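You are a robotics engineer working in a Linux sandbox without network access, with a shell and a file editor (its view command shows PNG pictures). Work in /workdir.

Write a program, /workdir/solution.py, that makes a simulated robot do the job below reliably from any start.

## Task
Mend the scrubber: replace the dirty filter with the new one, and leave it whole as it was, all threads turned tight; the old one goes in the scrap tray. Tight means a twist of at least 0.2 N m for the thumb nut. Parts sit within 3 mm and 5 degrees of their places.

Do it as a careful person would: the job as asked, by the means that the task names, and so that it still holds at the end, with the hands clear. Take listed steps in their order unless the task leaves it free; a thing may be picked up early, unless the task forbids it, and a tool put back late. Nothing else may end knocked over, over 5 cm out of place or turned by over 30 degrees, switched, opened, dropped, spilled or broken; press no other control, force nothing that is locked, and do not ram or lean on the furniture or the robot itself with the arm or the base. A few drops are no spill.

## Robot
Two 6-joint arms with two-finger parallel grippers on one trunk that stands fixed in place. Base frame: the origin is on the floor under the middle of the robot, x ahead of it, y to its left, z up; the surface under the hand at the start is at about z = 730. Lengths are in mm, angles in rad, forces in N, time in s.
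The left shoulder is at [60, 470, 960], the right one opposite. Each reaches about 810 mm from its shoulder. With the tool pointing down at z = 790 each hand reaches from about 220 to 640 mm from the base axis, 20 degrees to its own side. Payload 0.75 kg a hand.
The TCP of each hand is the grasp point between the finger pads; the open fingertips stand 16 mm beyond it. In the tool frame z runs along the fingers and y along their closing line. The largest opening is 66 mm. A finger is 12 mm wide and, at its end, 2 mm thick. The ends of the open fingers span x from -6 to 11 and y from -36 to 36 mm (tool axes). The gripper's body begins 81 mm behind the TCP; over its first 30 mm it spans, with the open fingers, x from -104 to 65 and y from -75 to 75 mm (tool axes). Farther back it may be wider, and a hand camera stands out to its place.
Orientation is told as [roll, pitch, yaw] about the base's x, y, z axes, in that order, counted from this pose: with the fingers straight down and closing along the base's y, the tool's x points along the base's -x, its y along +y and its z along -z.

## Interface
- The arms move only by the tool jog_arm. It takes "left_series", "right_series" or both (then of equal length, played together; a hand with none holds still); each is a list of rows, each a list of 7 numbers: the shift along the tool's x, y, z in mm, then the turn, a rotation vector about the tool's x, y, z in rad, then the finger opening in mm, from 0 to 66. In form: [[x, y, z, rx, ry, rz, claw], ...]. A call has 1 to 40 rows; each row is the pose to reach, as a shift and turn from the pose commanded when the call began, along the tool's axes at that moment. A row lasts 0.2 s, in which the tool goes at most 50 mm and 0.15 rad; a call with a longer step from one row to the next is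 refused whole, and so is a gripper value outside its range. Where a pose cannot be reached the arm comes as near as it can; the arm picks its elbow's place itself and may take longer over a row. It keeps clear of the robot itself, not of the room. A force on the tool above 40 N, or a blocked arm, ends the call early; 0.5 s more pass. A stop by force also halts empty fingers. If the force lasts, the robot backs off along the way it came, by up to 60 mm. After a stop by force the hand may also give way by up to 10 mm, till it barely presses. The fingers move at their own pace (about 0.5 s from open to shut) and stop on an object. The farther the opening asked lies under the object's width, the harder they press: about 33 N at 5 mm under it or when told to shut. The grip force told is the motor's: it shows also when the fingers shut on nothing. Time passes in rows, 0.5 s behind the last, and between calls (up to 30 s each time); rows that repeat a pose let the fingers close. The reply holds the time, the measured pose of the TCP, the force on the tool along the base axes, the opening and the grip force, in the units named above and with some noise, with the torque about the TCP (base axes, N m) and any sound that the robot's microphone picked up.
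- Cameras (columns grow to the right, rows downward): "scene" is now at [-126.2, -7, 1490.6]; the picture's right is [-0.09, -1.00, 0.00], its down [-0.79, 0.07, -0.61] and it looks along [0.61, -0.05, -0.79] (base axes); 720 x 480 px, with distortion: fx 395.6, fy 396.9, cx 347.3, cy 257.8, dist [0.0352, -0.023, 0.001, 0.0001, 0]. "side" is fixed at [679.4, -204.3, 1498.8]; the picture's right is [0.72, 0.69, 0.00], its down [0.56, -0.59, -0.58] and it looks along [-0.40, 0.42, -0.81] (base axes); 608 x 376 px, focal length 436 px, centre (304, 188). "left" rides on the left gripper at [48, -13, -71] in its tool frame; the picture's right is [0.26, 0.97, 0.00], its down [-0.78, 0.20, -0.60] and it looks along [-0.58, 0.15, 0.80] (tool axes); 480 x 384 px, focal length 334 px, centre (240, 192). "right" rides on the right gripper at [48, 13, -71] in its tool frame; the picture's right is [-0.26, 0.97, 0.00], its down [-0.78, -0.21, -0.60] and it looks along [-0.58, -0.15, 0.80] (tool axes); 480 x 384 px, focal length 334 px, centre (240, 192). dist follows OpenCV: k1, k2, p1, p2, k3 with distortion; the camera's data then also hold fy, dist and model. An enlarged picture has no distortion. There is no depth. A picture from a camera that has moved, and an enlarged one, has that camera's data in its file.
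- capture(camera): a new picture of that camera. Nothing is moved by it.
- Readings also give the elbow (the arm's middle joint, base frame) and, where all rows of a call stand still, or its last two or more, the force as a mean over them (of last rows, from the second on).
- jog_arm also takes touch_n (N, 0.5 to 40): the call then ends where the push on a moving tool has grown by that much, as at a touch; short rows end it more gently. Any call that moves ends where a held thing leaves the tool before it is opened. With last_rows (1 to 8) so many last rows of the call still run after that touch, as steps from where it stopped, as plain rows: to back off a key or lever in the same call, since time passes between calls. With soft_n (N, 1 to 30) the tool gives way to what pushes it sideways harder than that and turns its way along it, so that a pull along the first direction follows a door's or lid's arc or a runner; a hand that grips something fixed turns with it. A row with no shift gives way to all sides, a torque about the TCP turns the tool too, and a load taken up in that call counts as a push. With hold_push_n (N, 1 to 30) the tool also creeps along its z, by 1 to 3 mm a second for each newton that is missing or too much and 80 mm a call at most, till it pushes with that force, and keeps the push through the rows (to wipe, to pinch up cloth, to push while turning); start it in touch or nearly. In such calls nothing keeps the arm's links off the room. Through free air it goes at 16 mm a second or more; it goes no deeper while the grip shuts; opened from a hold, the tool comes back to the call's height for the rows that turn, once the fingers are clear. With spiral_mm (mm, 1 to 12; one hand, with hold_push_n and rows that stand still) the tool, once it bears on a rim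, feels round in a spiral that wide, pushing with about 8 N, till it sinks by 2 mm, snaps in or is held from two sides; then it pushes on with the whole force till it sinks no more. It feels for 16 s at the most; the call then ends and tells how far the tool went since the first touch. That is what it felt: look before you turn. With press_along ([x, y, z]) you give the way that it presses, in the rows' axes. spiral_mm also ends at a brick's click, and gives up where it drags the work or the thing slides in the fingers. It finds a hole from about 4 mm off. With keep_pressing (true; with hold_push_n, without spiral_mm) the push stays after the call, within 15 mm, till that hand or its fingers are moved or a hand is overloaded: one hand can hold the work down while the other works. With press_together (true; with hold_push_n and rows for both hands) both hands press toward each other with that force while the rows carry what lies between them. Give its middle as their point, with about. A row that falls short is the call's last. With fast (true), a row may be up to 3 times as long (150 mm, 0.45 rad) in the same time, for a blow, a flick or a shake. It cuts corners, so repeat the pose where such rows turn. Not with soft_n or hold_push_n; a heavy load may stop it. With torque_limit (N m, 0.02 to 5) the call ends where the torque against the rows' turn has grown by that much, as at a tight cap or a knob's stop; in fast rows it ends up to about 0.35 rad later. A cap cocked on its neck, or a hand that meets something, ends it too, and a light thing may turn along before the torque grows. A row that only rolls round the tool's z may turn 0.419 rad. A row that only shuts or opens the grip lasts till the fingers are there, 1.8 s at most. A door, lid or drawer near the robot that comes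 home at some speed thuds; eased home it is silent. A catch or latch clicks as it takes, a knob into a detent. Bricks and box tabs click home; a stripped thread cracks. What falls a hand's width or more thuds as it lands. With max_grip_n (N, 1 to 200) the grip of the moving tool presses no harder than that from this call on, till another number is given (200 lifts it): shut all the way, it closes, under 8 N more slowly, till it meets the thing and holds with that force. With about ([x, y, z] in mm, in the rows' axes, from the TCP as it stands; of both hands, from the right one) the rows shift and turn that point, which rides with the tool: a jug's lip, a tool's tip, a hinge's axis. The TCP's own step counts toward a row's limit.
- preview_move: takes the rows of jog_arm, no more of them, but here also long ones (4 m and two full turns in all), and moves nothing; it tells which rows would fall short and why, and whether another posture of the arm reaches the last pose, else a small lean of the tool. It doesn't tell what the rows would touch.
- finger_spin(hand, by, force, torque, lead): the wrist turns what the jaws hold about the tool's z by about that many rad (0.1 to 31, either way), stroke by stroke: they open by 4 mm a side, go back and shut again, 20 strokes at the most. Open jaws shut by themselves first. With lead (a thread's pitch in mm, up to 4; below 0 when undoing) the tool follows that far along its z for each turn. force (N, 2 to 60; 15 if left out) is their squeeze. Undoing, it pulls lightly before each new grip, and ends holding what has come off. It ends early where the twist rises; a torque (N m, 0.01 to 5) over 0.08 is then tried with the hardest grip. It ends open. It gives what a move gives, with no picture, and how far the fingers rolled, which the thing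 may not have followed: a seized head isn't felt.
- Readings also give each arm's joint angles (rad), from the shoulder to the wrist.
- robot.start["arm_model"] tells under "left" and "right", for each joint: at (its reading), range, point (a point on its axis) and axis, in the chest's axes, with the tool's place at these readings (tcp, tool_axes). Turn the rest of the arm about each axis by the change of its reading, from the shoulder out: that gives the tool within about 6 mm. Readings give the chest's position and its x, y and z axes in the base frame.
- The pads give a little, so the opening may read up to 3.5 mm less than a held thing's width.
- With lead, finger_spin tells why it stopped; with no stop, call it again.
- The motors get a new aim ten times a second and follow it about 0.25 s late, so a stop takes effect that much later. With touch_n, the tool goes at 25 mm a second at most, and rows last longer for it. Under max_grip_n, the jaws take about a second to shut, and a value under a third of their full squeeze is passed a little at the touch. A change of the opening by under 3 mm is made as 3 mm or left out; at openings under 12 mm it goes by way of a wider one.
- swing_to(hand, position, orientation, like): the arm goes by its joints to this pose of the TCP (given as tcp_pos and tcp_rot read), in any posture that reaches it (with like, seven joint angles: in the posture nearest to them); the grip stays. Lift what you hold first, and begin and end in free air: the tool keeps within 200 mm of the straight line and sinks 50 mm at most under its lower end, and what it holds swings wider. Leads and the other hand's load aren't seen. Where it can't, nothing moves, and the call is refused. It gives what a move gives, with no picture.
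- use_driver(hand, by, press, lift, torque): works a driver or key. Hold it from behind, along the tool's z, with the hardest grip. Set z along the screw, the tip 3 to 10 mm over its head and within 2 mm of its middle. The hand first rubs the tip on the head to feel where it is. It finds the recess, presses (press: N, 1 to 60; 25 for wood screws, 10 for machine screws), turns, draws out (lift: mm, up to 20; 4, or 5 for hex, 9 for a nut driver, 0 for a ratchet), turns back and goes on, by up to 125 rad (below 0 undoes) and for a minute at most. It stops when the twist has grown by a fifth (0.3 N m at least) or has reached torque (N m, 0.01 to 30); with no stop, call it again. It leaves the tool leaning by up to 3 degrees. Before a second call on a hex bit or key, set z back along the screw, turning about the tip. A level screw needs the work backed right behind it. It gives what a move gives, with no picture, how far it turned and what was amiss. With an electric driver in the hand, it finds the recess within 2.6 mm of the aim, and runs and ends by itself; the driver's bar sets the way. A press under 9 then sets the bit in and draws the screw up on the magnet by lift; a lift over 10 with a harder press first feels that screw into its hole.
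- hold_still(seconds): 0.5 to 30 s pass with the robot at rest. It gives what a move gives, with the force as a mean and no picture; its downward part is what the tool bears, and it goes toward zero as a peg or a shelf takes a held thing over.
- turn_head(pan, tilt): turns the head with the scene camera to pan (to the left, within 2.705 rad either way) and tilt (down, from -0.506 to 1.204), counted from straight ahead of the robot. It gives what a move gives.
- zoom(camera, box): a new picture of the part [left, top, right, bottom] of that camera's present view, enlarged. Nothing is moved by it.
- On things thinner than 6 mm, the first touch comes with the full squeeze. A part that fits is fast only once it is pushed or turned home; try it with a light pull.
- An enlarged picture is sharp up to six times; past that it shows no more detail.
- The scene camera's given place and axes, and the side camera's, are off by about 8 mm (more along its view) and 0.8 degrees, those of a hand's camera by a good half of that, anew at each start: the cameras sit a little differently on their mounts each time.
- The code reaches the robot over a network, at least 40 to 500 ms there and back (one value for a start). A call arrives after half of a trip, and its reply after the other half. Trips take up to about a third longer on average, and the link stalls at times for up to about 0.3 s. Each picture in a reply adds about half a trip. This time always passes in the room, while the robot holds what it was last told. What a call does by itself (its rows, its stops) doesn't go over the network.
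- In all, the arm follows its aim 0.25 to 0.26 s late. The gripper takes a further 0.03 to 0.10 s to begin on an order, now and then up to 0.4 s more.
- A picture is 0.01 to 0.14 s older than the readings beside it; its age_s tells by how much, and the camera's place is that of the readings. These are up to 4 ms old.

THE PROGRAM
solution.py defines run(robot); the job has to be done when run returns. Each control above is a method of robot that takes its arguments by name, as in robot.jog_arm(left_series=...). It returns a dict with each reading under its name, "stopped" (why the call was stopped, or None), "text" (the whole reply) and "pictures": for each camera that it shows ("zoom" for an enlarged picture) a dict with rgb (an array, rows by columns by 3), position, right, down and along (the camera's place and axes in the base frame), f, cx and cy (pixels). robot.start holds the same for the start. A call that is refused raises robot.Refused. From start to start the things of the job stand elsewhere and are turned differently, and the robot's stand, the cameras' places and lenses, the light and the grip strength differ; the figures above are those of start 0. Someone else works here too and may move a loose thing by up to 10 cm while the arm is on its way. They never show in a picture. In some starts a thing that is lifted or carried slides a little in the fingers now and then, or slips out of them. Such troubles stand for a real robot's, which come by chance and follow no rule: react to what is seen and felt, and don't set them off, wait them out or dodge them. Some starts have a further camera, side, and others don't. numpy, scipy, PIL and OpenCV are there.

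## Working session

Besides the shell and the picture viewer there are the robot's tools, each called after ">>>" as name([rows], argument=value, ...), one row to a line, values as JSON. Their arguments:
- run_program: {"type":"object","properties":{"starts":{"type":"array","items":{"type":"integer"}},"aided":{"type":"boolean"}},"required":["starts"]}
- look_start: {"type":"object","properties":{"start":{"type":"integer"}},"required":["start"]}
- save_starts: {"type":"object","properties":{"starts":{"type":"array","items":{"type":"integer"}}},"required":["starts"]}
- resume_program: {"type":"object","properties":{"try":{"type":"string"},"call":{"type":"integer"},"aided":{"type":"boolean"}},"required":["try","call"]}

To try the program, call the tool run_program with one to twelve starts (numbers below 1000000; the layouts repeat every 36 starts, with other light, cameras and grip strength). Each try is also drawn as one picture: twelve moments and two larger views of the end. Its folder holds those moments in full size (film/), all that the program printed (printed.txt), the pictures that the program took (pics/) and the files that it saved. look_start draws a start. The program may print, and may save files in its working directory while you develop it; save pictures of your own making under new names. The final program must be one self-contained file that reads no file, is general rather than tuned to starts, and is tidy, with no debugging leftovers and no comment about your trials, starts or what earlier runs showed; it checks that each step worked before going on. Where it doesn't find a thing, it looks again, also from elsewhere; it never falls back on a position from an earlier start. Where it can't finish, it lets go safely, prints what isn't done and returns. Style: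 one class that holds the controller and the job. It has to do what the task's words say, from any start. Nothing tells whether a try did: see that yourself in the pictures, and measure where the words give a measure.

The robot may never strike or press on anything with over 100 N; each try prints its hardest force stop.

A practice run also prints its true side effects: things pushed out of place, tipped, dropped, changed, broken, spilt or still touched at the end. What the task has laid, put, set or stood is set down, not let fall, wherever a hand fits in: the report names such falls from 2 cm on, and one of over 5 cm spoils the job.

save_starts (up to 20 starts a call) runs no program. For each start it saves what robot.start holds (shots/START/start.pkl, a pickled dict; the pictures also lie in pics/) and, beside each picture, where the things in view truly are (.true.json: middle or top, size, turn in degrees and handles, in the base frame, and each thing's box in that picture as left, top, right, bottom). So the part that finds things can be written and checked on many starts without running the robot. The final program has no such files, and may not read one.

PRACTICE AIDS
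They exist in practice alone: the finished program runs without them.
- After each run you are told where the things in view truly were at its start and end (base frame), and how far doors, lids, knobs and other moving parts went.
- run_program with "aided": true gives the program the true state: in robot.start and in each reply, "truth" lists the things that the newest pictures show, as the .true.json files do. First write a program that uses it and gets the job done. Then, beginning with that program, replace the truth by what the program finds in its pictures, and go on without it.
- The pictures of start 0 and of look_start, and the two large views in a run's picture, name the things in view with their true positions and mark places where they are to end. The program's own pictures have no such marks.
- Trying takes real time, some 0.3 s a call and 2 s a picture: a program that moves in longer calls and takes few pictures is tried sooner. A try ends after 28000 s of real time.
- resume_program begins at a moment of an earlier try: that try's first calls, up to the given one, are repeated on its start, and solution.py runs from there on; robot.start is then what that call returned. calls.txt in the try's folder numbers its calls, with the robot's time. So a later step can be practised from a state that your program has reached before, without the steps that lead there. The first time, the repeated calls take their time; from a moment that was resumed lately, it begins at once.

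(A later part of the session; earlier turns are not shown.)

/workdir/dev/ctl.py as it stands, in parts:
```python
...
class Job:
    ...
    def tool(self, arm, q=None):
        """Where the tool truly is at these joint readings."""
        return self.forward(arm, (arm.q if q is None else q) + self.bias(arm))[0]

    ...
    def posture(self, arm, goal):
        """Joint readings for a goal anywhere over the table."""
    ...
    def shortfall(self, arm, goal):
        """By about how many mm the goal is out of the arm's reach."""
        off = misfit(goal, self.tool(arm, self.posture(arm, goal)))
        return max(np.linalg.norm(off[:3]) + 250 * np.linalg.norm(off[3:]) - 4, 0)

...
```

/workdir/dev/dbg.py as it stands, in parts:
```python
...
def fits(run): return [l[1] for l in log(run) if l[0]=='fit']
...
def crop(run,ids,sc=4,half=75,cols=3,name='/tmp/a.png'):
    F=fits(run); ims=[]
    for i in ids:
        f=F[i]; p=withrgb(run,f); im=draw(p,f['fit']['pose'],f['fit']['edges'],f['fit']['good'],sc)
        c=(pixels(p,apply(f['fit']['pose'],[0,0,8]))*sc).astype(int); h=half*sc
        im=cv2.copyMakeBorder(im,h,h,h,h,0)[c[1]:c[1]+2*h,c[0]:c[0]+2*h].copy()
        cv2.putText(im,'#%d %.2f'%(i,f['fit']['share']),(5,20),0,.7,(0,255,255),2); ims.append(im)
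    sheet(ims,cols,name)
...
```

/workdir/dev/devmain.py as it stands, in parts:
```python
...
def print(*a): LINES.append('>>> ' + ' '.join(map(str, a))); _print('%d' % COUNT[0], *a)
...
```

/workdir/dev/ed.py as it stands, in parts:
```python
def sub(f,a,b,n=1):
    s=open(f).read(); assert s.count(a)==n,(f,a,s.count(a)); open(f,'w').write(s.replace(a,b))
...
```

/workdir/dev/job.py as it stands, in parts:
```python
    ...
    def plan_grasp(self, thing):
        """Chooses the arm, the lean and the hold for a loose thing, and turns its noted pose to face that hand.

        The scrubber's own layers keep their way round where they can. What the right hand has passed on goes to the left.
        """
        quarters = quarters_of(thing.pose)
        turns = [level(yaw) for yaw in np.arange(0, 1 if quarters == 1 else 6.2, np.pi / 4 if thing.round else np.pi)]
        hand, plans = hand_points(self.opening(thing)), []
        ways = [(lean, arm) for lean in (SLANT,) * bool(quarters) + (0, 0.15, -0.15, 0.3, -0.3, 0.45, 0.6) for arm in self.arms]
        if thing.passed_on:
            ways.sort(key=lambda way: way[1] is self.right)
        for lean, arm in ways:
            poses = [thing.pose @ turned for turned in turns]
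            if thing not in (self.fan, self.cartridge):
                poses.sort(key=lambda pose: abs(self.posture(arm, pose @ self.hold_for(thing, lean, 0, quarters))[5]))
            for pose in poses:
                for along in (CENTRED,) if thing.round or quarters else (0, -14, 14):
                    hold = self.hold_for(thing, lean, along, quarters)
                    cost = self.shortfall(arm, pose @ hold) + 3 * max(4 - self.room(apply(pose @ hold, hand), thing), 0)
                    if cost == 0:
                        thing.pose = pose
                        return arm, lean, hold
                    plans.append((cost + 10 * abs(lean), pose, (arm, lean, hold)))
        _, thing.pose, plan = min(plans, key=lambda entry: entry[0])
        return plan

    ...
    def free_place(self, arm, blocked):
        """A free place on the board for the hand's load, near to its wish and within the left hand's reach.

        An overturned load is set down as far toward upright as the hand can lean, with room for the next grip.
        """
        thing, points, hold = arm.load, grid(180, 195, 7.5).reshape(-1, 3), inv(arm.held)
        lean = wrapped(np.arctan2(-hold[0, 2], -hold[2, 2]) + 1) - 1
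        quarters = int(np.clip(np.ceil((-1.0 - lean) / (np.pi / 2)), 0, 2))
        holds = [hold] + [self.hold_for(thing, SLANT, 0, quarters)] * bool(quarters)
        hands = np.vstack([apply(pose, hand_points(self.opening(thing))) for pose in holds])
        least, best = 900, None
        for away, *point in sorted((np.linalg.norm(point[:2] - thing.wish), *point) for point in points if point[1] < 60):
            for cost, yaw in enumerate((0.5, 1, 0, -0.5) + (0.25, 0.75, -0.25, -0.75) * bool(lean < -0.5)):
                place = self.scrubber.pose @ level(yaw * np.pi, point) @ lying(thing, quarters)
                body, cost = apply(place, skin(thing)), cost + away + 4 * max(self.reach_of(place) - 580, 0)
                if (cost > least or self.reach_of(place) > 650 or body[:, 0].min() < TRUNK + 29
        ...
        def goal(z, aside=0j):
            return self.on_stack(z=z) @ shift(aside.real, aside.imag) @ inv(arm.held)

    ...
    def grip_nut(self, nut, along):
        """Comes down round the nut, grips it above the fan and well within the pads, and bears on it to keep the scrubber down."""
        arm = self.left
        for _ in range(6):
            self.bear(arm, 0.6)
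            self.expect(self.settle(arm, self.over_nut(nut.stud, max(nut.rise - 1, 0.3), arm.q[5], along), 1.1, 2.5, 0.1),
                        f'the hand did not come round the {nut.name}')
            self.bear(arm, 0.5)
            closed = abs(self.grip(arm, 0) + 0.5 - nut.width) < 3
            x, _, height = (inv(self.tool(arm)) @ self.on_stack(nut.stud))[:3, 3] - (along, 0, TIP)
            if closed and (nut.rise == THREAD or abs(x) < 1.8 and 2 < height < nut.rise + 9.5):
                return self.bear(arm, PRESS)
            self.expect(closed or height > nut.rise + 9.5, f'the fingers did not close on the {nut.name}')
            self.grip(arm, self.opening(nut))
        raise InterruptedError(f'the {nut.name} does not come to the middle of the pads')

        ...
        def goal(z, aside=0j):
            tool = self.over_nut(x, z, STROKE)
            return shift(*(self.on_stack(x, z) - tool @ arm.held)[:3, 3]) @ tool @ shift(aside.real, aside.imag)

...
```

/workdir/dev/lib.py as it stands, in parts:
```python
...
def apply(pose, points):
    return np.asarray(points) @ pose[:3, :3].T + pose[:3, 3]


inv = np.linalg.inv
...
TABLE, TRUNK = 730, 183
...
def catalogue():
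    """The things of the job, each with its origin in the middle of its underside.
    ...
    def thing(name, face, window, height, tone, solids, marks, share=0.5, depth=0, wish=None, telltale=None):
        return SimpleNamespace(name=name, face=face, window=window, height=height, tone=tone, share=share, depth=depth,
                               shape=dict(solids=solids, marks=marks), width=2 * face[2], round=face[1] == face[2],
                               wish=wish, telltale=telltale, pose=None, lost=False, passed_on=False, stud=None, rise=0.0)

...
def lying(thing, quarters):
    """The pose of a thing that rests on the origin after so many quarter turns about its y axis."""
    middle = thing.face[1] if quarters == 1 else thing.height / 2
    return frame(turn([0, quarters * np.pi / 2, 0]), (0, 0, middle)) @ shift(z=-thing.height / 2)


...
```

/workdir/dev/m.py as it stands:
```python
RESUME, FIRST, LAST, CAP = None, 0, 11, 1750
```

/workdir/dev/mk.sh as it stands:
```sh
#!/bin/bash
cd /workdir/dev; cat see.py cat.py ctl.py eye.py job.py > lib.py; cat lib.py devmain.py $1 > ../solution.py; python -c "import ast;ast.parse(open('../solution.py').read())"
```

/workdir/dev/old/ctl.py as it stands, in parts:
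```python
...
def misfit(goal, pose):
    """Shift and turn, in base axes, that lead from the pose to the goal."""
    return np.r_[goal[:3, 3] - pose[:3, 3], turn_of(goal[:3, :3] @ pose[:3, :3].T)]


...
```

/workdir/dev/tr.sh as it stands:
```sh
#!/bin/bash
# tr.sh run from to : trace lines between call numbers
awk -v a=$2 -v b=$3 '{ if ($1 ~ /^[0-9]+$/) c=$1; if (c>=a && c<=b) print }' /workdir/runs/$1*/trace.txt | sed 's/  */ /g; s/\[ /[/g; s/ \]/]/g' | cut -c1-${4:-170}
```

```bash
cd /workdir/dev; grep -n "OVERTURNED" ../runs/031_start{9,12,3,7}/trace.txt; ./tr.sh 031_start9 380 520 200
```

```text
../runs/031_start3/trace.txt:341:514 t765 OVERTURNED
383 t666 look left right nut True #78 0.52 [0.1 -0.3 0.5 -0.3 -0. 0.] [388.1 118.6 739.1] y1 t0.0
383 t666 ===== 8 overturn
383 t666 plan right nut left 0.68 [-11. 0. -1.3] [388.1 118.6 752.1] y-134 t180.0
386 t678 look left right nut True #79 0.70 [0.3 -1.5 2.3 -0.1 -0.4 -0.] [387. 119.6 751.2] y-134 t180.0
387 t681 settle 1 True [0.4 -1.4 0.6 -0.3 0.1 -0.2]
388 t681 look left right nut True #80 0.54 [0.6 -0.2 0.1 0.1 0.1 0.] [387.3 120.2 751.7] y-134 t180.0
389 t684 move [381.2 110.9 754.3] [-1.7 1.4 -0.3 0.3 0.2 -0.1] [-1.7, 4.1, 1.6]
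390 t686 settle 1 True [-1. -0. -1.4 -0.2 -0.1 0.]
391 t687 roll J7 -0.929 gap 24.9 33.1 F [-0.6, 2.3, 3.8] M -0.08 [380. 112.6 754.]
392 t689 TRUE nut 387,119,759,-48,0
392 t689 move [378. 113.8 767.8] [1.9 -1.2 1.2 -0.2 -0.2 0.3] [2.2, -6.0, -3.8]
393 t689 hold right nut True #81 0.60 [0.7 -0. 2.4 0. -0.8 0.] [-5.8 -0.1 11.1 -0.2 140.2 0.5]
394 t689 spots scrap tray 0.11 [506. 267.3 739.8] y-88 t0.0
394 t689 spots new filter 0.67 [428.2 -95.3 740.6] y-94 t0.0; 0.09 [628.5 256.9 739.3] y-88 t0.0; 0.08 [222.8 -99. 738.9] y-88 t0.0; 0.06 [208.4 284.6 738.9] y-89 t0.0
394 t689 place right nut [334.1 124.5 751.5] y-90 t90.0
395 t700 TRUE nut 330,115,788,-1,89
396 t700 hold right nut True #87 0.64 [-0.7 0. -1.5 -0.1 0.9 -0.] [-6.3 -0.1 12.7 -0.3 141.1 0.6]
397 t702 TRUE nut 332,115,783,-1,90
397 t702 settle 1 True [0.7 1.8 -1.9 -0.1 0.4 0.3]
398 t706 TRUE nut 331,114,752,-1,91
398 t706 move press [333.6 125.4 762.5] [0.6 2.2 -6.4 1. -0. 0.2] [-5.9, 5.7, 10.4]
402 t711 look left right nut True #88 0.51 [-1.4 -1.6 -0.4 0.6 -0.1 -0.] [333.4 118.5 752.3] y-90 t90.0
402 t711 plan right nut left 0.68 [-6.9 0. 16.9] [333.4 118.5 752.3] y-90 t90.0
404 t720 look left right nut True #89 0.50 [0. 0.5 0.5 -0.2 -0.5 -0.] [335.7 118.6 749.4] y-90 t89.5
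405 t723 settle 1 True [-1. 0.7 -3. 0.2 0.1 0.]
406 t723 look left right nut True #90 0.60 [-3.5 -3.8 -4.2 -0.4 0.1 -0.] [331.2 123. 748.2] y-89 t89.2
407 t725 TRUE nut 328,115,752,-11,90
409 t728 TRUE nut 336,114,752,-45,90
412 t733 settle 6 True [-0.1 -1.4 5.3 0.2 0.3 -0.2]
413 t736 move [329.1 102.1 762.6] [-2.8 4.1 -8.3 0.6 0.6 0.2] [-2.0, 7.0, 10.3]
418 t743 settle 5 False [-2.6 4.1 -8.9 0.7 0.7 -0.2]
>>> Trying again: the fingers did not come round the right nut.
420 t748 move [324.3 106.4 791.3] [4.7 -4.2 11. -0.1 -1.5 -0.9] [2.7, -4.6, -4.4]
422 t752 sight left True #92 0.80 [0.9 0.6 0.5 0.1 -0.1 -0.] s0 [476.6 88.9 739.] -89.5 [-14 9 -17 17 46 23] 
422 t752 ===== 8 overturn
422 t752 ===== 9 back
422 t752 plan right nut left 0.68 [-6.9 0. 16.9] [331.2 123. 748.2] y-89 t89.2
424 t758 look left right nut False #93 0.30 [1.9 2. -7.2 0.8 0.6 -0.] [331.2 123. 748.2] y-89 t89.2
>>> Trying again: the right nut is no longer where it was.
426 t764 move [325.9 97.5 855.] [1.3 -0.5 4.1 -0.5 -0.3 -0.1] [0.9, -3.8, -2.8]
428 t768 sight left True #95 0.80 [0.1 -0. 0.2 0.1 -0. -0.] s0 [476.6 88.9 738.9] -89.5 [-14 9 -17 17 47 24] 
428 t768 ===== 9 back
431 t774 spots right nut 0.12 [333.3 116.2 738.8] y-90 t0.0
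433 t779 look left right nut False #100 0.36 [3.3 2.3 2.3 -6.1 -2.4 0.1] [333.3 116.2 738.8] y-90 t0.0
433 t779 spots right nut 0.08 [341.7 122.5 737.8] y-90 t0.0
435 t783 look left right nut False #105 0.39 [-3.3 -6.9 3.3 -16.8 -2.2 0.1] [341.7 122.5 737.8] y-90 t0.0
437 t788 spots right nut 
439 t793 spots right nut 0.08 [336.5 115.5 738.7] y-90 t0.0
441 t798 look left right nut False #110 0.44 [1.2 1.5 3.3 -1.1 17.6 -0.] [336.5 115.5 738.7] y-90 t0.0
443 t804 spots right nut 0.06 [334.8 112.9 739.] y-90 t0.0
445 t809 look left right nut False #115 0.35 [5.3 2.1 1.7 -14.3 5.9 -0.1] [334.8 112.9 739.] y-90 t0.0
447 t814 spots right nut 0.05 [335.6 117.5 738.7] y-90 t0.0
449 t818 look left right nut False #120 0.41 [-2.6 4.6 11.5 -4.4 5.1 -0.] [335.6 117.5 738.7] y-90 t0.0
451 t824 spots right nut 
453 t829 spots right nut 0.06 [338.6 117.6 738.9] y-90 t0.0
455 t832 look left right nut False #125 0.40 [-0.5 -1.1 11.7 -20. -0.7 0.2] [338.6 117.6 738.9] y-90 t0.0
457 t838 spots right nut 0.14 [336.9 116.2 738.8] y-90 t0.0
459 t843 look left right nut False #130 0.42 [0.6 1.6 6.9 -4.2 9.1 0.] [336.9 116.2 738.8] y-90 t0.0
461 t849 spots right nut 
463 t853 spots right nut 
465 t858 spots right nut 
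467 t862 spots right nut 0.11 [335.9 119.2 739.] y-90 t0.0
469 t867 look left right nut False #135 0.40 [-3.5 2.9 5.9 -7.9 13.7 0.] [335.9 119.2 739.] y-90 t0.0
472 t878 spots right nut 
474 t882 spots right nut 
477 t892 spots right nut 
479 t896 spots right nut 
481 t901 spots right nut 
483 t905 spots right nut 
485 t910 spots right nut 0.05 [335.7 109.1 738.9] y-90 t0.0
487 t914 look left right nut False #140 0.35 [7.3 3.9 5.6 -13.9 2.2 0.1] [335.7 109.1 738.9] y-90 t0.0
489 t920 spots right nut 
491 t924 spots right nut 
493 t929 spots right nut 0.09 [337.5 117.5 739.] y-90 t0.0
495 t934 look left right nut False #145 0.36 [1.7 -2.3 6.5 -12.2 -11.7 -0.2] [337.5 117.5 739.] y-90 t0.0
497 t941 move [319.1 141.3 888.2] [1.5 -0.4 0.7 -0. -0.2 0.2] [0.2, 0.2, -3.9]
>>> Stopped because the right nut was not found. Not done: back.
>>> t 944.4 cpu 50
```

```bash
cd /workdir/dev; ./mk.sh m.py; cat > t16.py <<'E'
from dbg import *
F=fits('031_start9'); nut=catalogue()[-1]
for i in (87,88,89,90):
    f=F[i]; P=f['pic']['eye']@f['fit']['pose']; G=f['pic']['eye']@f['guess']
    print(i); print(G); print(P); print(P@inv(lying(nut,1)))
crop('031_start9',[88,89,90,93,100,110])
E
python t16.py; ./tr.sh 031_start12 380 470 200
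```

```text
87
[[ -0.01   1.     0.   332.09]
 [ -0.01   0.    -1.   120.84]
 [ -1.    -0.01   0.01 788.15]
 [  0.     0.     0.     1.  ]]
[[ -0.01   1.     0.01 332.09]
 [  0.01   0.01  -1.   122.36]
 [ -1.    -0.01  -0.01 788.79]
 [  0.     0.     0.     1.  ]]
[[  0.01   1.     0.01 332.03]
 [ -1.     0.01  -0.01 115.93]
 [ -0.01  -0.01   1.   776.25]
 [  0.     0.     0.     1.  ]]
88
[[ -0.     1.     0.01 334.8 ]
 [ -0.02   0.01  -1.   121.54]
 [ -1.    -0.     0.02 752.3 ]
 [  0.     0.     0.     1.  ]]
[[ -0.     1.    -0.   333.18]
 [ -0.02  -0.    -1.   121.93]
 [ -1.    -0.     0.02 753.73]
 [  0.     0.     0.     1.  ]]
[[ -0.     1.     0.   333.17]
 [ -1.    -0.     0.02 115.16]
 [  0.02  -0.     1.   741.38]
 [  0.     0.     0.     1.  ]]
89
[[  0.71   0.71  -0.   333.39]
 [ -0.    -0.    -1.   118.46]
 [ -0.71   0.71   0.   752.27]
 [  0.     0.     0.     1.  ]]
[[  0.71   0.71  -0.   333.78]
 [ -0.01   0.    -1.   117.97]
 [ -0.71   0.71   0.01 752.64]
 [  0.     0.     0.     1.  ]]
[[ -0.     0.71  -0.71 342.6 ]
 [ -1.     0.     0.01 111.36]
 [  0.01   0.71   0.71 743.86]
 [  0.     0.     0.     1.  ]]
90
[[  0.71   0.71  -0.   335.7 ]
 [ -0.01   0.    -1.   118.63]
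 [ -0.71   0.71   0.01 749.37]
 [  0.     0.     0.     1.  ]]
[[  0.71   0.71   0.   330.52]
 [ -0.01   0.01  -1.   122.81]
 [ -0.71   0.71   0.01 749.11]
 [  0.     0.     0.     1.  ]]
[[  0.     0.71  -0.71 339.38]
 [ -1.     0.01   0.01 116.21]
 [  0.01   0.71   0.71 740.36]
 [  0.     0.     0.     1.  ]]
381 t617 roll J7 -2.748 gap 24.7 33.3 F [-2.0, 0.3, 0.3] M -0.01 [432.7 -1.6 851.9]
383 t622 TRUE nut 430,-1,835,51,0
383 t622 roll J7 2.732 gap 24.7 33.5 F [2.7, -3.6, 11.9] M -0.02 [433.8 -1.4 850.9]
384 t623 roll J7 2.743 gap 24.7 33.3 F [1.0, -0.7, 10.6] M -0.04 [433.9 -1.5 851.]
386 t626 TRUE nut 432,-3,846,52,1
386 t626 lift 2 1.3
387 t626 hold right nut True #71 0.54 [0.4 -0.6 -0.8 0.2 -1.3 -0.] [0.2 0.1 -0.6 1.3 -3.8 0.]
388 t626 spots scrap tray 0.54 [451.5 199.7 741.6] y-0 t0.0
388 t626 spots new filter 0.83 [331.6 -21.8 739.] y-80 t0.0; 0.06 [585.3 -131.5 739.7] y-90 t0.0; 0.04 [528. -218. 740.1] y0 t0.0; 0.04 [408.5 -187.6 739.] y0 t0.0
388 t626 place right nut [343.8 63.2 739.4] y0 t0.0
389 t634 TRUE nut 339,63,786,-53,1
390 t634 hold right nut True #78 0.53 [-0.9 0.1 1. 0.2 2.3 0.] [-0.7 0.2 0.3 1.5 -1.5 0.]
391 t636 TRUE nut 340,66,776,-53,1
391 t636 settle 1 True [-0.7 -0.5 -0.9 -0. -0.5 -0.3]
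392 t640 TRUE nut 340,65,746,-54,1
392 t640 move press [345.6 63.7 761.4] [-0.6 -0.2 -6.5 0.2 0.5 0.2] [-2.0, 4.8, 12.5]
396 t644 look left right nut True #79 0.55 [-0.1 -0.5 0.3 0.4 0.4 0.] [344.6 62.7 739.7] y-0 t0.0
396 t644 ===== 8 overturn
396 t644 plan right nut left 0.68 [-11. 0. -1.3] [344.6 62.7 752.7] y180 t180.0
399 t657 look left right nut True #80 0.77 [1. -0.6 1. 0.3 -0.1 0.] [345.4 63.4 752.2] y180 t180.0
401 t660 settle 2 False [8.3 7.5 -71.4 3. 1.4 0.2]
402 t660 look left right nut True #81 0.83 [0.1 0.1 0.1 0.1 0.1 0.] [345.5 63.3 752.3] y180 t180.0
405 t665 settle 3 False [-1.1 14.3 -72.6 6.9 2.4 -0.3]
406 t670 move [338.8 48.4 822.9] [-4.3 15. -68.3 6.6 2. -0.] [-1.7, 3.0, 2.3]
408 t672 settle 2 False [-7.9 25.2 -109.2 10.9 3.5 0.2]
>>> Trying again: the fingers did not come round the right nut.
410 t676 move [341.7 35.4 953.5] [0.8 2.4 -49.7 4.9 2. 0.2] [-0.5, -0.5, -3.0]
412 t682 sight left True #83 0.78 [0.8 0.2 0.1 0. 0. 0.2] s1 [433.6 33.2 739.5] -89.7 [-10 0 -6 31 -10 -14] 
412 t682 ===== 8 overturn
412 t682 ===== 9 back
412 t682 plan right nut left 0.68 [-11. 0. -1.3] [345.5 63.3 752.3] y135 t180.0
415 t694 look left right nut True #84 0.45 [-0.4 -0.2 -3.4 -0.3 0.7 0.] [345.6 63.1 753.6] y135 t180.0
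416 t697 settle 1 True [-0.2 -0. 0.6 0.1 0. -0.2]
417 t697 look left right nut True #85 0.33 [-0.2 -0.1 -1. -0.2 0.3 0.] [345.6 63. 753.1] y135 t180.0
418 t700 move [339.1 70.4 755.9] [-1.2 0.3 -0.4 0.1 -0.1 0.2] [-2.1, 2.8, 3.2]
419 t702 settle 1 True [-0.3 0.4 -0.1 0.1 -0.4 -0.1]
420 t703 roll J7 -0.539 gap 24.7 32.5 F [-0.4, 3.7, 3.2] M -0.04 [338.2 70.4 754.4]
421 t705 TRUE nut 341,63,761,-53,0
421 t705 move [339.1 69.2 769.6] [-0.8 1.2 -0.2 0.1 0. -0.1] [2.3, -3.3, -3.5]
422 t705 hold right nut True #87 0.35 [-1.5 -0.4 -1.7 -0.5 8.4 -0.] [-7.3 -0.3 16.5 0.3 149.7 0.4]
423 t705 spots scrap tray 0.25 [470.2 215.9 739.2] y-90 t0.0
423 t705 spots new filter 0.82 [331.6 -21.9 738.9] y-80 t0.0; 0.06 [585.6 -145.1 739.4] y-90 t0.0; 0.06 [271.6 -223.7 740.] y0 t0.0; 0.04 [408.5 -187.6 739.1] y0 t0.0
423 t705 place right nut [335.9 62.6 752.5] y90 t180.0
424 t716 TRUE nut 337,71,864,33,56
425 t725 TRUE nut 329,66,865,-121,23
426 t729 TRUE nut 328,65,775,-99,9
427 t729 hold right nut True #93 0.36 [0. 0.1 0.2 -0.3 0.5 0.] [-7.2 -0.3 16.4 0.2 150.2 0.7]
428 t733 TRUE nut 330,63,746,-99,8
428 t733 move press [335. 69.6 756.4] [0.6 2. -8.8 0.9 0.1 0.4] [-8.3, 11.0, 16.9]
430 t735 TRUE nut 331,63,745,-99,0
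432 t737 look left right nut True #94 0.45 [-1.2 -0.2 -0. -0.3 0.1 0.] [335.9 60.8 753.5] y90 t180.0
432 t737 plan right nut left 0.68 [-11. 0. -1.3] [335.9 60.8 753.5] y90 t180.0
434 t742 look left right nut True #95 0.44 [0.1 -0.2 -2.5 -0.4 0.8 -0.] [335.8 60. 753.7] y90 t180.0
436 t746 settle 2 True [1.3 0.8 1.1 -0.3 0.3 0.3]
437 t746 look left right nut True #96 0.36 [-1. -0.5 -1.8 -0.3 0.6 -0.] [336.1 60.5 753.4] y90 t180.0
438 t749 move [336.7 71.6 755.8] [-0.6 -0.1 -0.1 -0. 0. -0.2] [-2.9, 3.2, 2.0]
439 t750 TRUE nut 333,63,746,-98,0
439 t750 roll J7 1.021 gap 24.7 33.2 F [-3.5, 2.1, 2.1] M -0.12 [337.3 71.2 755.9]
440 t752 TRUE nut 334,63,760,-98,1
440 t752 move [338.3 71.8 770.2] [-1. -0.7 0.6 0.3 0.2 -0.1] [3.1, -4.0, -5.2]
441 t752 hold right nut True #98 0.33 [-1.1 -1.4 -0.7 -0.2 7.8 -0.] [-6.4 -0.1 14.4 0.1 148.8 0.5]
442 t752 spots scrap tray 
442 t752 spots new filter 0.82 [331.7 -21.9 738.9] y-80 t0.0; 0.06 [271.7 -219. 739.8] y0 t0.0; 0.05 [585.2 -130.7 739.7] y-90 t0.0; 0.05 [399. -194.9 738.8] y0 t0.0
442 t752 place right nut [335.9 62.6 752.5] y90 t180.0
443 t759 TRUE nut 332,66,779,-98,8
444 t759 hold right nut True #103 0.32 [0.1 -0.1 -0.4 0. 0.3 -0.] [-6.7 -0.2 14.7 0.1 149.1 0.4]
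445 t763 TRUE nut 332,62,746,-98,7
445 t763 move press [336.5 69.7 757.5] [-0.9 2.3 -8.4 0.7 0.3 0.1] [-5.8, 11.3, 16.6]
447 t766 TRUE nut 332,62,745,-98,0
449 t768 look left right nut True #104 0.45 [-0.7 0.3 -1.1 -0.5 0.2 0.] [336.5 60.2 753.7] y90 t180.0
449 t768 plan right nut left 0.68 [-11. 0. -1.3] [336.5 60.2 753.7] y90 t180.0
451 t772 look left right nut True #105 0.44 [-0.1 -0.2 -2.9 -0.2 0.7 -0.] [336.4 59.5 753.8] y90 t180.0
452 t775 settle 1 True [1.3 0.4 1.6 -0.1 -0.3 0.3]
453 t775 look left right nut True #106 0.34 [-0.6 -0.6 -0.9 -0.2 0.6 0.] [336.8 59.7 753.2] y90 t180.0
454 t778 move [336.5 71.5 755.7] [0.3 -0.8 -0.1 0.1 -0. -0.3] [-2.8, 2.8, 2.3]
455 t779 roll J7 1.016 gap 24.7 33.0 F [-1.8, 3.4, 3.1] M -0.12 [337.7 71.4 755.5]
456 t781 TRUE nut 335,61,762,-98,1
456 t781 move [339.3 70.7 771.9] [-1.6 0.8 -1.4 0.1 0.2 -0.1] [3.0, -4.1, -4.7]
457 t781 hold right nut True #108 0.33 [-1. -1. -0.4 -0.2 7.7 -0.] [-7.2 0. 13.6 0.5 148.7 0.8]
458 t781 spots scrap tray 
458 t781 spots new filter 0.82 [331.7 -21.9 738.9] y-80 t0.0; 0.06 [585.4 -145. 739.5] y-90 t0.0; 0.06 [271.7 -223.8 739.9] y0 t0.0; 0.03 [409.3 -192. 739.3] y5 t0.0
458 t781 place right nut [335.9 62.6 752.5] y90 t180.0
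459 t788 TRUE nut 330,65,777,-98,8
461 t789 roll J7 1.624 gap 24.7 32.5 F [-0.1, 0.7, 1.9] M -0.09 [334.4 74.1 787.7]
461 t789 hold right nut False #114 0.28 [0.1 0.1 0.8 -0.2 1.1 -0.] [-7.2 0. 13.6 0.5 148.7 0.8]
462 t793 TRUE nut 332,63,746,-98,7
462 t793 move press [337. 72.1 757.4] [-1.2 1. -7.6 0.4 -0.1 0.2] [-8.3, 9.5, 15.1]
464 t795 TRUE nut 333,63,745,-98,0
466 t797 look left right nut True #115 0.47 [-1.3 -0.3 -1.1 -0.8 0.3 0.] [337.5 61.4 753.5] y90 t180.0
466 t797 plan right nut left 0.68 [-11. 0. -1.3] [337.5 61.4 753.5] y90 t180.0
468 t802 look left right nut True #116 0.43 [-0.2 -0.5 -3.1 -0. 0.4 0.] [337.7 60.9 753.8] y90 t180.0
470 t806 settle 2 True [-0. 0.1 0.7 0.2 0.8 0.1]
```

View /tmp/a.png

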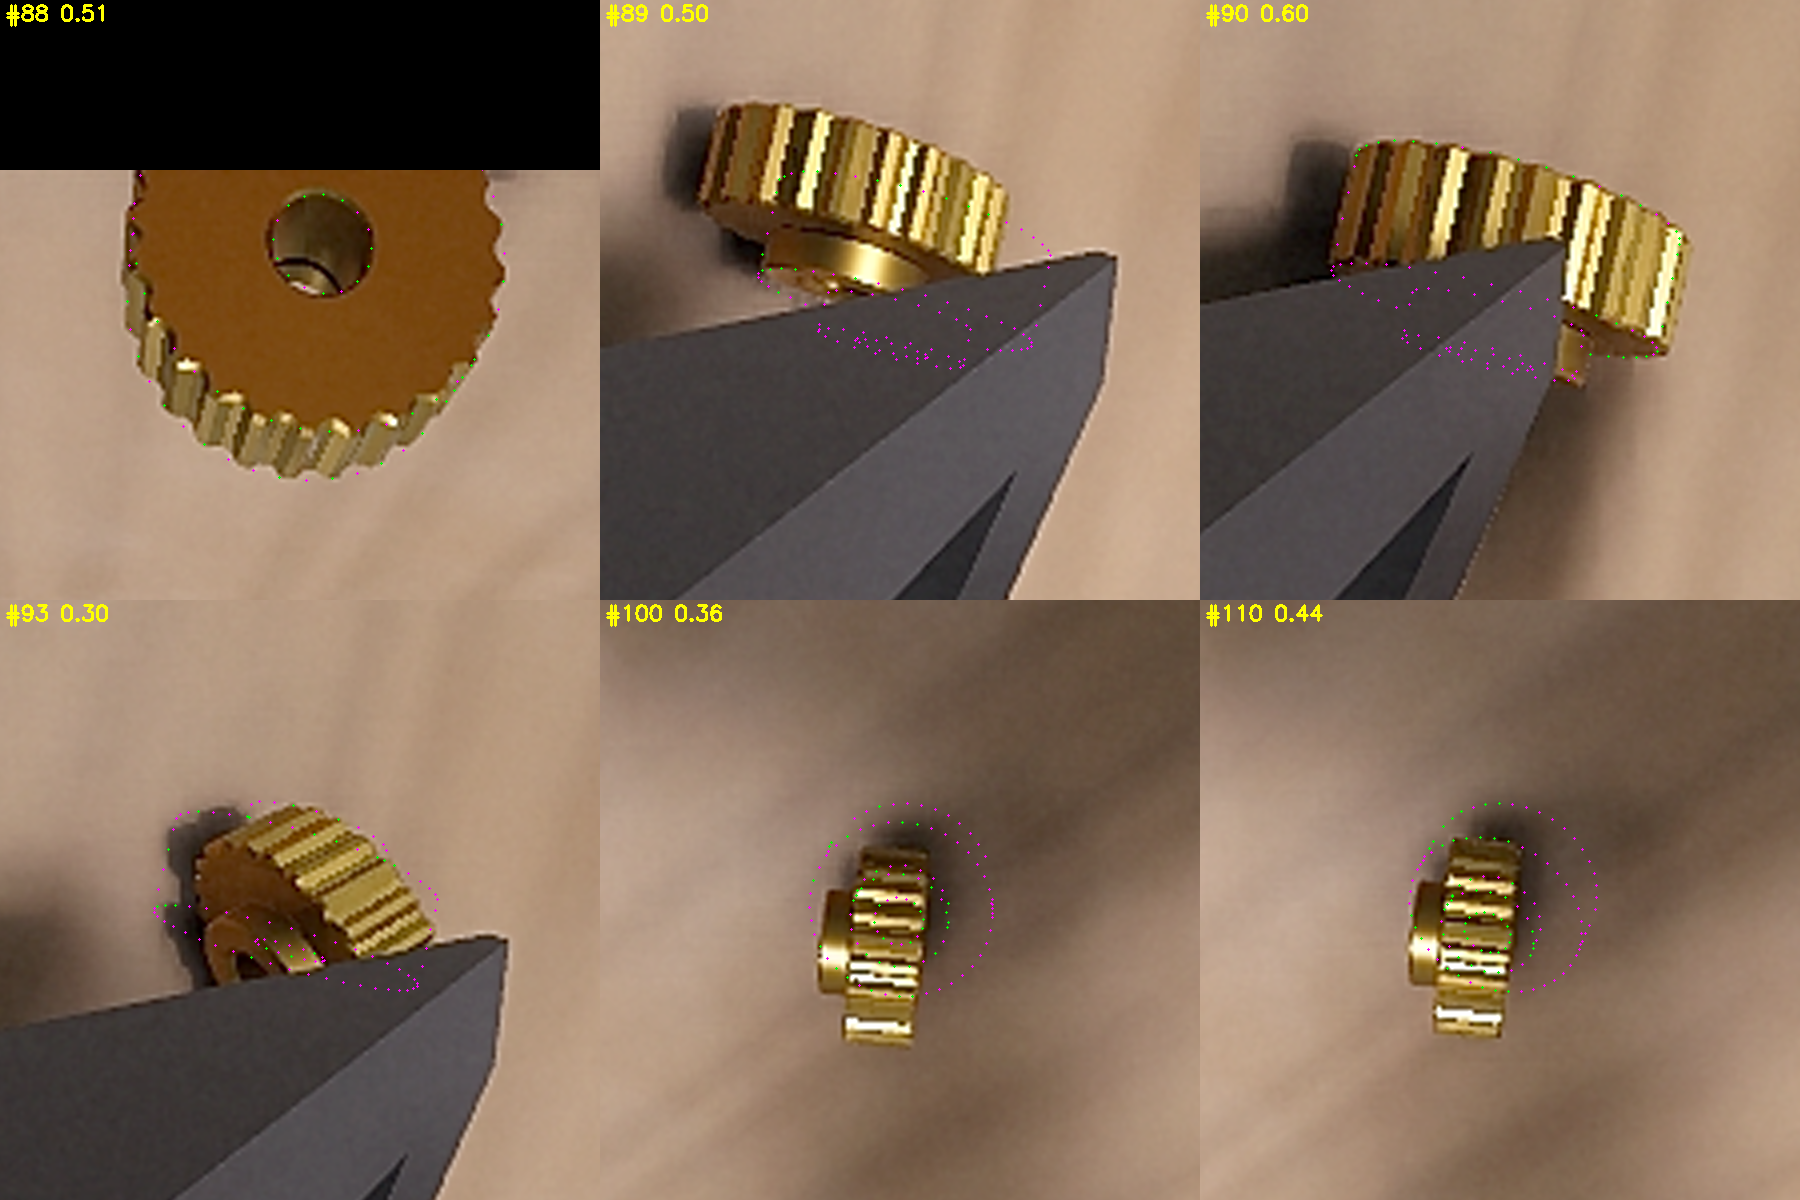

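```bash
cd /workdir/dev; cat ed.py; cat > e12.py <<'E'
from ed import *
sub('job.py','''np.arange(0, 1 if quarters == 1 else 6.2, np.pi / 4 if thing.round else np.pi)]''','''np.arange(0, 0.1 if quarters == 1 else 6.2, np.pi / 4 if thing.round else np.pi)]''')
sub('job.py','''np.ceil((-1.0 - lean) / (np.pi / 2))''','''np.ceil((-1.15 - lean) / (np.pi / 2))''')
sub('ctl.py','''        off = misfit(goal, self.tool(arm, self.posture(arm, goal)))
        return max(np.linalg.norm(off[:3]) + 250 * np.linalg.norm(off[3:]) - 4, 0)''','''        off, wrist = misfit(goal, self.tool(arm, self.posture(arm, goal))), apply(goal, (0, 0, -250))
        return max(np.linalg.norm(off[:3]) + 250 * np.linalg.norm(off[3:]) - 4, 0) + max(min(TRUNK + 40 - wrist[0], 250 - abs(wrist[1])), 0) * (goal[2, 2] > -0.9)''')
sub('ctl.py','''is out of the arm's reach."""''','''is out of the arm's reach, or leans the wrist toward the trunk."""''')
sub('job.py','''abs(x) < 1.8 and''','''abs(x) < 2.2 and''')
E
python e12.py; grep -n "def set_aside" -A 14 job.py | head -20; sed -n 1,200p t14.py
```

```text
def sub(f,a,b,n=1):
    s=open(f).read(); assert s.count(a)==n,(f,a,s.count(a)); open(f,'w').write(s.replace(a,b))
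def between(f,a,b,new):
    s=open(f).read(); i=s.index(a); j=s.index(b,i) if b else len(s); open(f,'w').write(s[:i]+new+s[j:])
147:    def set_aside(self, arm):
148-        """Sets the load down on a free place of the board; an overturned one is taken anew until it is upright."""
149-        thing, blocked = arm.load, []
150-        thing.passed_on = arm is self.right
151-        for _ in range(4):
152-            self.glance(self.tray, *[self.new] * (self.new is not thing and self.new not in self.layers))
153-            place = self.free_place(arm, blocked)
154-            if self.set_down(arm, place):
155-                self.expect(self.look(arm, thing, NEAR), f'the {thing.name} is not where it was set down')
156-                return self.set_aside(self.pick(thing)) if quarters_of(thing.pose) else None
157-            blocked.append(place)
158-        raise RuntimeError(f'the {thing.name} could not be set down')
159-
160-    def scrap(self, arm):
161-        """Lays the load in the middle of the scrap tray."""
from col import *
import time, lib
lib.camera_mount=lambda p,told,g: told
def ps(p,S): q=inv(S)@p; return '(%4.0f %4.0f %4.0f q%d)'%(q[0,3],q[1,3],np.degrees(yaw_of(q)),quarters_of(q))
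import sys
rng=np.random.default_rng(0)
for s in map(int,sys.argv[1:]):
  for which in ('nut','nut','fan','fan'):
    st=pickle.load(open('../shots/%d/start.pkl'%s,'rb')); T=truth(s); t0=time.time()
    j=Job(SimpleNamespace(start=st)); c=T['air scrubber base']['centre']
    j.note_scrubber(np.r_[np.zeros(24),c[0],c[1],739,-np.pi/2]); S=j.scrubber.pose
    j.tray.pose=shift(c[0]+20,c[1]+165,739); f=T['filter']; j.new.pose=level(np.radians(f['yaw']),(*f['centre'][:2],739))
    out='%2d %d,%d %s '%(s,c[0],c[1],which)
    def aside(arm,th,hold):
        arm.load,arm.held=th,inv(hold); th.pose=None; th.passed_on=arm is j.right
        th.pose=j.free_place(arm,[]); arm.load=None
        g=th.pose@hold
        return ps(th.pose,S)+'r%.0f s%.0f %s'%(j.room(apply(g,hand_points(j.opening(th))),th),j.shortfall(arm,g),np.round(j.posture(arm,g)[3:],1))
    def plan(th):
        arm,lean,hold=j.plan_grasp(th); g=th.pose@hold
        return arm,hold,' [%s %.2f r%.0f s%.0f]'%(arm.hand[0],lean,j.room(apply(g,hand_points(j.opening(th))),th),j.shortfall(arm,g))
    try:
        for n in j.nuts: n.stud=None; aside(j.left,n,j.hold_for(n))
        th=j.nuts[0] if which=='nut' else j.fan
        if which=='fan': j.layers.pop()
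        else: j.new.pose=None
        while True:
            th.pose=S@level(rng.uniform(0,6),(rng.uniform(-100,100),rng.uniform(-130,60),0))@lying(th,2)
            if j.room(apply(th.pose,skin(th)),th)>3: break
        out+=ps(th.pose,S)
        for k in range(4):
            arm,hold,txt=plan(th); out+=txt+aside(arm,th,hold)
            if not quarters_of(th.pose): break
    except RuntimeError as e: out+=' ERR '+str(e)
    print(out,'%.0fs'%(time.time()-t0),flush=True)
```

```bash
cd /workdir/dev; for s in 6 8 10 14 3 4 7; do echo == $s; grep -E "TRUE.*(fan|nut)" ../runs/031_start$s/trace.txt | tail -2 | cut -c1-120; grep ">>>" ../runs/031_start$s/trace.txt; done; ./tr.sh 031_start14 455 500 200
```

```text
== 6
410 t659    TRUE fan 297,184,753,-91,5
412 t661    TRUE fan 297,185,747,-91,0
>>> The scrubber has its new filter, both nuts are tight and the dirty filter lies in the scrap tray.
>>> t 663.3 cpu 34
== 8
409 t646    TRUE fan 265,210,751,-90,5
411 t648    TRUE fan 265,210,747,-90,0
>>> The scrubber has its new filter, both nuts are tight and the dirty filter lies in the scrap tray.
>>> t 649.6 cpu 35
== 10
428 t657    TRUE fan 294,180,752,-90,6; nut 297,65,745,-11,0
429 t659    TRUE fan 294,181,747,-90,0
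>>> The scrubber has its new filter, both nuts are tight and the dirty filter lies in the scrap tray.
>>> t 660.9 cpu 35
== 14
496 t706    TRUE fan 317,218,780,-180,1
498 t710    TRUE fan 319,215,747,179,0
>>> Trying again: the fan is not where it was set down.
>>> The scrubber has its new filter, both nuts are tight and the dirty filter lies in the scrap tray.
>>> t 713.9 cpu 41
== 3
626 t1010    TRUE nut 342,62,747,-51,1
628 t1013    TRUE nut 342,62,745,-51,0
>>> Trying again: the right nut is no longer where it was.
>>> Trying again: the right nut is no longer where it was.
>>> Trying again: the right nut is no longer where it was.
>>> Trying again: the right nut is no longer where it was.
>>> The scrubber has its new filter, both nuts are tight and the dirty filter lies in the scrap tray.
>>> t 1014.7 cpu 46
== 4
519 t735    TRUE nut 342,68,780,-9,1
520 t739    TRUE nut 342,63,746,-10,1
>>> Trying again: the right nut is no longer where it was.
>>> The scrubber has its new filter, both nuts are tight and the dirty filter lies in the scrap tray.
>>> t 742.5 cpu 36
== 7
584 t782    TRUE nut 338,66,778,-70,1
586 t786    TRUE nut 338,70,745,-70,0
>>> Trying again: the right nut is no longer where it was.
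>>> The scrubber has its new filter, both nuts are tight and the dirty filter lies in the scrap tray.
>>> t 789.9 cpu 32
455 t652 TRUE fan 323,216,786,-175,83
455 t652 move press [321.4 213.7 827.6] [-0.2 -0.2 -4.2 -0. 0.2 0.5] [2.5, 0.0, 12.3]
457 t654 TRUE fan 332,217,785,-1,95
458 t656 TRUE fan 329,217,785,170,90
459 t656 look left fan True #150 0.95 [-1.8 0.4 10.2 -0. 0.9 -1.1] [313.8 213.4 785.1] y-1 t90.0
459 t656 plan fan left 0.68 [-40.9 0. 16.9] [313.8 213.4 785.1] y-1 t90.0
461 t658 look left fan True #151 0.96 [0. 1.7 -4.6 -0.1 6.9 -0.4] [309.2 215.2 785.1] y-1 t96.9
462 t660 settle 1 True [-1.6 0.8 0. 0. 0.4 -0.3]
463 t660 look left fan True #152 0.95 [1.8 -0.2 -3.7 -0. 4.3 -0.1] [305.3 215.1 783.7] y-1 t101.2
464 t662 settle 1 True [1. -0.5 0.1 0.1 -0.5 0.2]
465 t664 move [330.5 215.1 822.6] [-0.7 -0.2 -1. -0.1 0. 0.2] [-3.4, 2.2, 1.6]
466 t665 TRUE fan 329,217,785,129,90
466 t665 roll J7 0.423 gap 53.4 33.0 F [-6.2, 3.3, 4.1] M 0.04 [330.7 215. 822.3]
467 t667 TRUE fan 330,216,798,-149,90
467 t667 move [331.9 214.7 835.9] [-1.2 0.3 1.5 -0.3 0.4 -0.4] [3.5, -2.5, -3.1]
468 t667 hold fan True #153 0.99 [3.3 0.5 -7. -0.1 7.4 -0.6] [13. 0.3 -29.4 -0.5 58.5 -0.6]
469 t667 spots scrap tray 0.13 [440.8 199.5 739.7] y-0 t0.0
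469 t667 spots new filter 0.64 [383.3 -82.3 739.2] y3 t0.0; 0.08 [580.4 183.5 740.2] y89 t0.0; 0.06 [257.8 -218. 739.2] y-1 t0.0; 0.04 [386.6 -195.8 738.3] y-1 t0.0
469 t667 place fan [304. 213.9 784.9] y-1 t90.0
470 t670 TRUE fan 332,215,829,-178,71
471 t670 hold fan True #159 0.99 [0.2 -0.2 -0. -0. 0. 0.3] [13. 0. -29.6 -0.3 58.5 -0.3]
472 t674 TRUE fan 333,215,791,-179,71
472 t674 move press [322.5 213.2 828.8] [-0.2 -0. -0.8 0.3 0.1 -0.] [2.1, -0.4, 1.3]
474 t676 TRUE fan 292,216,747,179,0
476 t678 look left fan False #160 0.45 [-0.2 0.4 7.2 -0.2 0.7 -0.1] [304.2 213.7 779.7] y-1 t89.9
>>> Trying again: the fan is not where it was set down.
478 t682 move [321.7 215.1 903.8] [0.4 -0.6 -1. -0. 0.2 0.1] [-0.9, 0.6, -3.6]
478 t682 ===== 5 back
481 t685 spots fan 0.65 [286.7 217.5 739.3] y-1 t0.0
483 t688 look left fan True #165 0.87 [-0. -4.4 -1. 0.6 -0.2 -0.7] [286.6 212.9 740.3] y-1 t0.0
485 t692 look left fan True #169 0.85 [0.7 -0.5 -0.1 0. -0.1 -0.] [286. 212.4 740.3] y-1 t0.0
485 t692 plan fan left 0 [3. 0. 21.8] [286. 212.4 740.3] y-1 t0.0
487 t694 look left fan True #170 0.83 [0.1 0.2 -0.4 -0.2 -0.1 0.] [286.1 212.6 740.] y-1 t0.0
489 t697 settle 2 True [-0.6 0. 1.7 0.3 0.3 0.1]
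490 t697 look left fan True #171 0.76 [-0.2 0.6 -0.6 -0.3 -0.4 -0.] [285.8 213.2 739.4] y-1 t0.0
491 t700 move [289. 213.3 762.9] [-0.2 -0.1 -0.7 -0.1 -0.1 0.2] [0.5, -0.2, 3.2]
492 t701 roll J7 0.831 gap 53.0 33.4 F [-1.5, 1.5, 6.8] M -0.03 [289.1 212.8 762.7]
493 t703 TRUE fan 292,217,762,179,0
493 t703 move [289.7 213.5 778.1] [-0.5 -0.7 -0.3 -0.1 0.2 0.1] [1.5, -3.0, -3.7]
494 t703 hold fan True #172 0.68 [0.3 -0.5 -0.7 -0.3 -0.4 -0.] [0.1 -0. -2.3 -0.2 -0.6 0.2]
495 t703 spots scrap tray 0.28 [446.9 199.7 738.5] y-0 t0.0
495 t703 spots new filter 0.64 [383.3 -82.3 739.2] y3 t0.0; 0.07 [580.7 179.6 739.7] y89 t0.0; 0.06 [582.8 7.2 739.8] y89 t0.0; 0.05 [579.7 110.1 739.4] y71 t0.0
495 t703 place fan [312. 213.8 738.9] y-1 t0.0
496 t706 TRUE fan 317,218,780,-180,1
497 t706 hold fan True #178 0.68 [0. -0. -0. 0. -0. -0.] [0.1 -0. -2.3 -0.2 -0.6 0.2]
498 t710 TRUE fan 319,215,747,179,0
498 t710 move press [316.9 212.2 762.4] [-1.7 1.5 -5.4 0.1 0.2 0.8] [-6.6, 7.3, 16.3]
```

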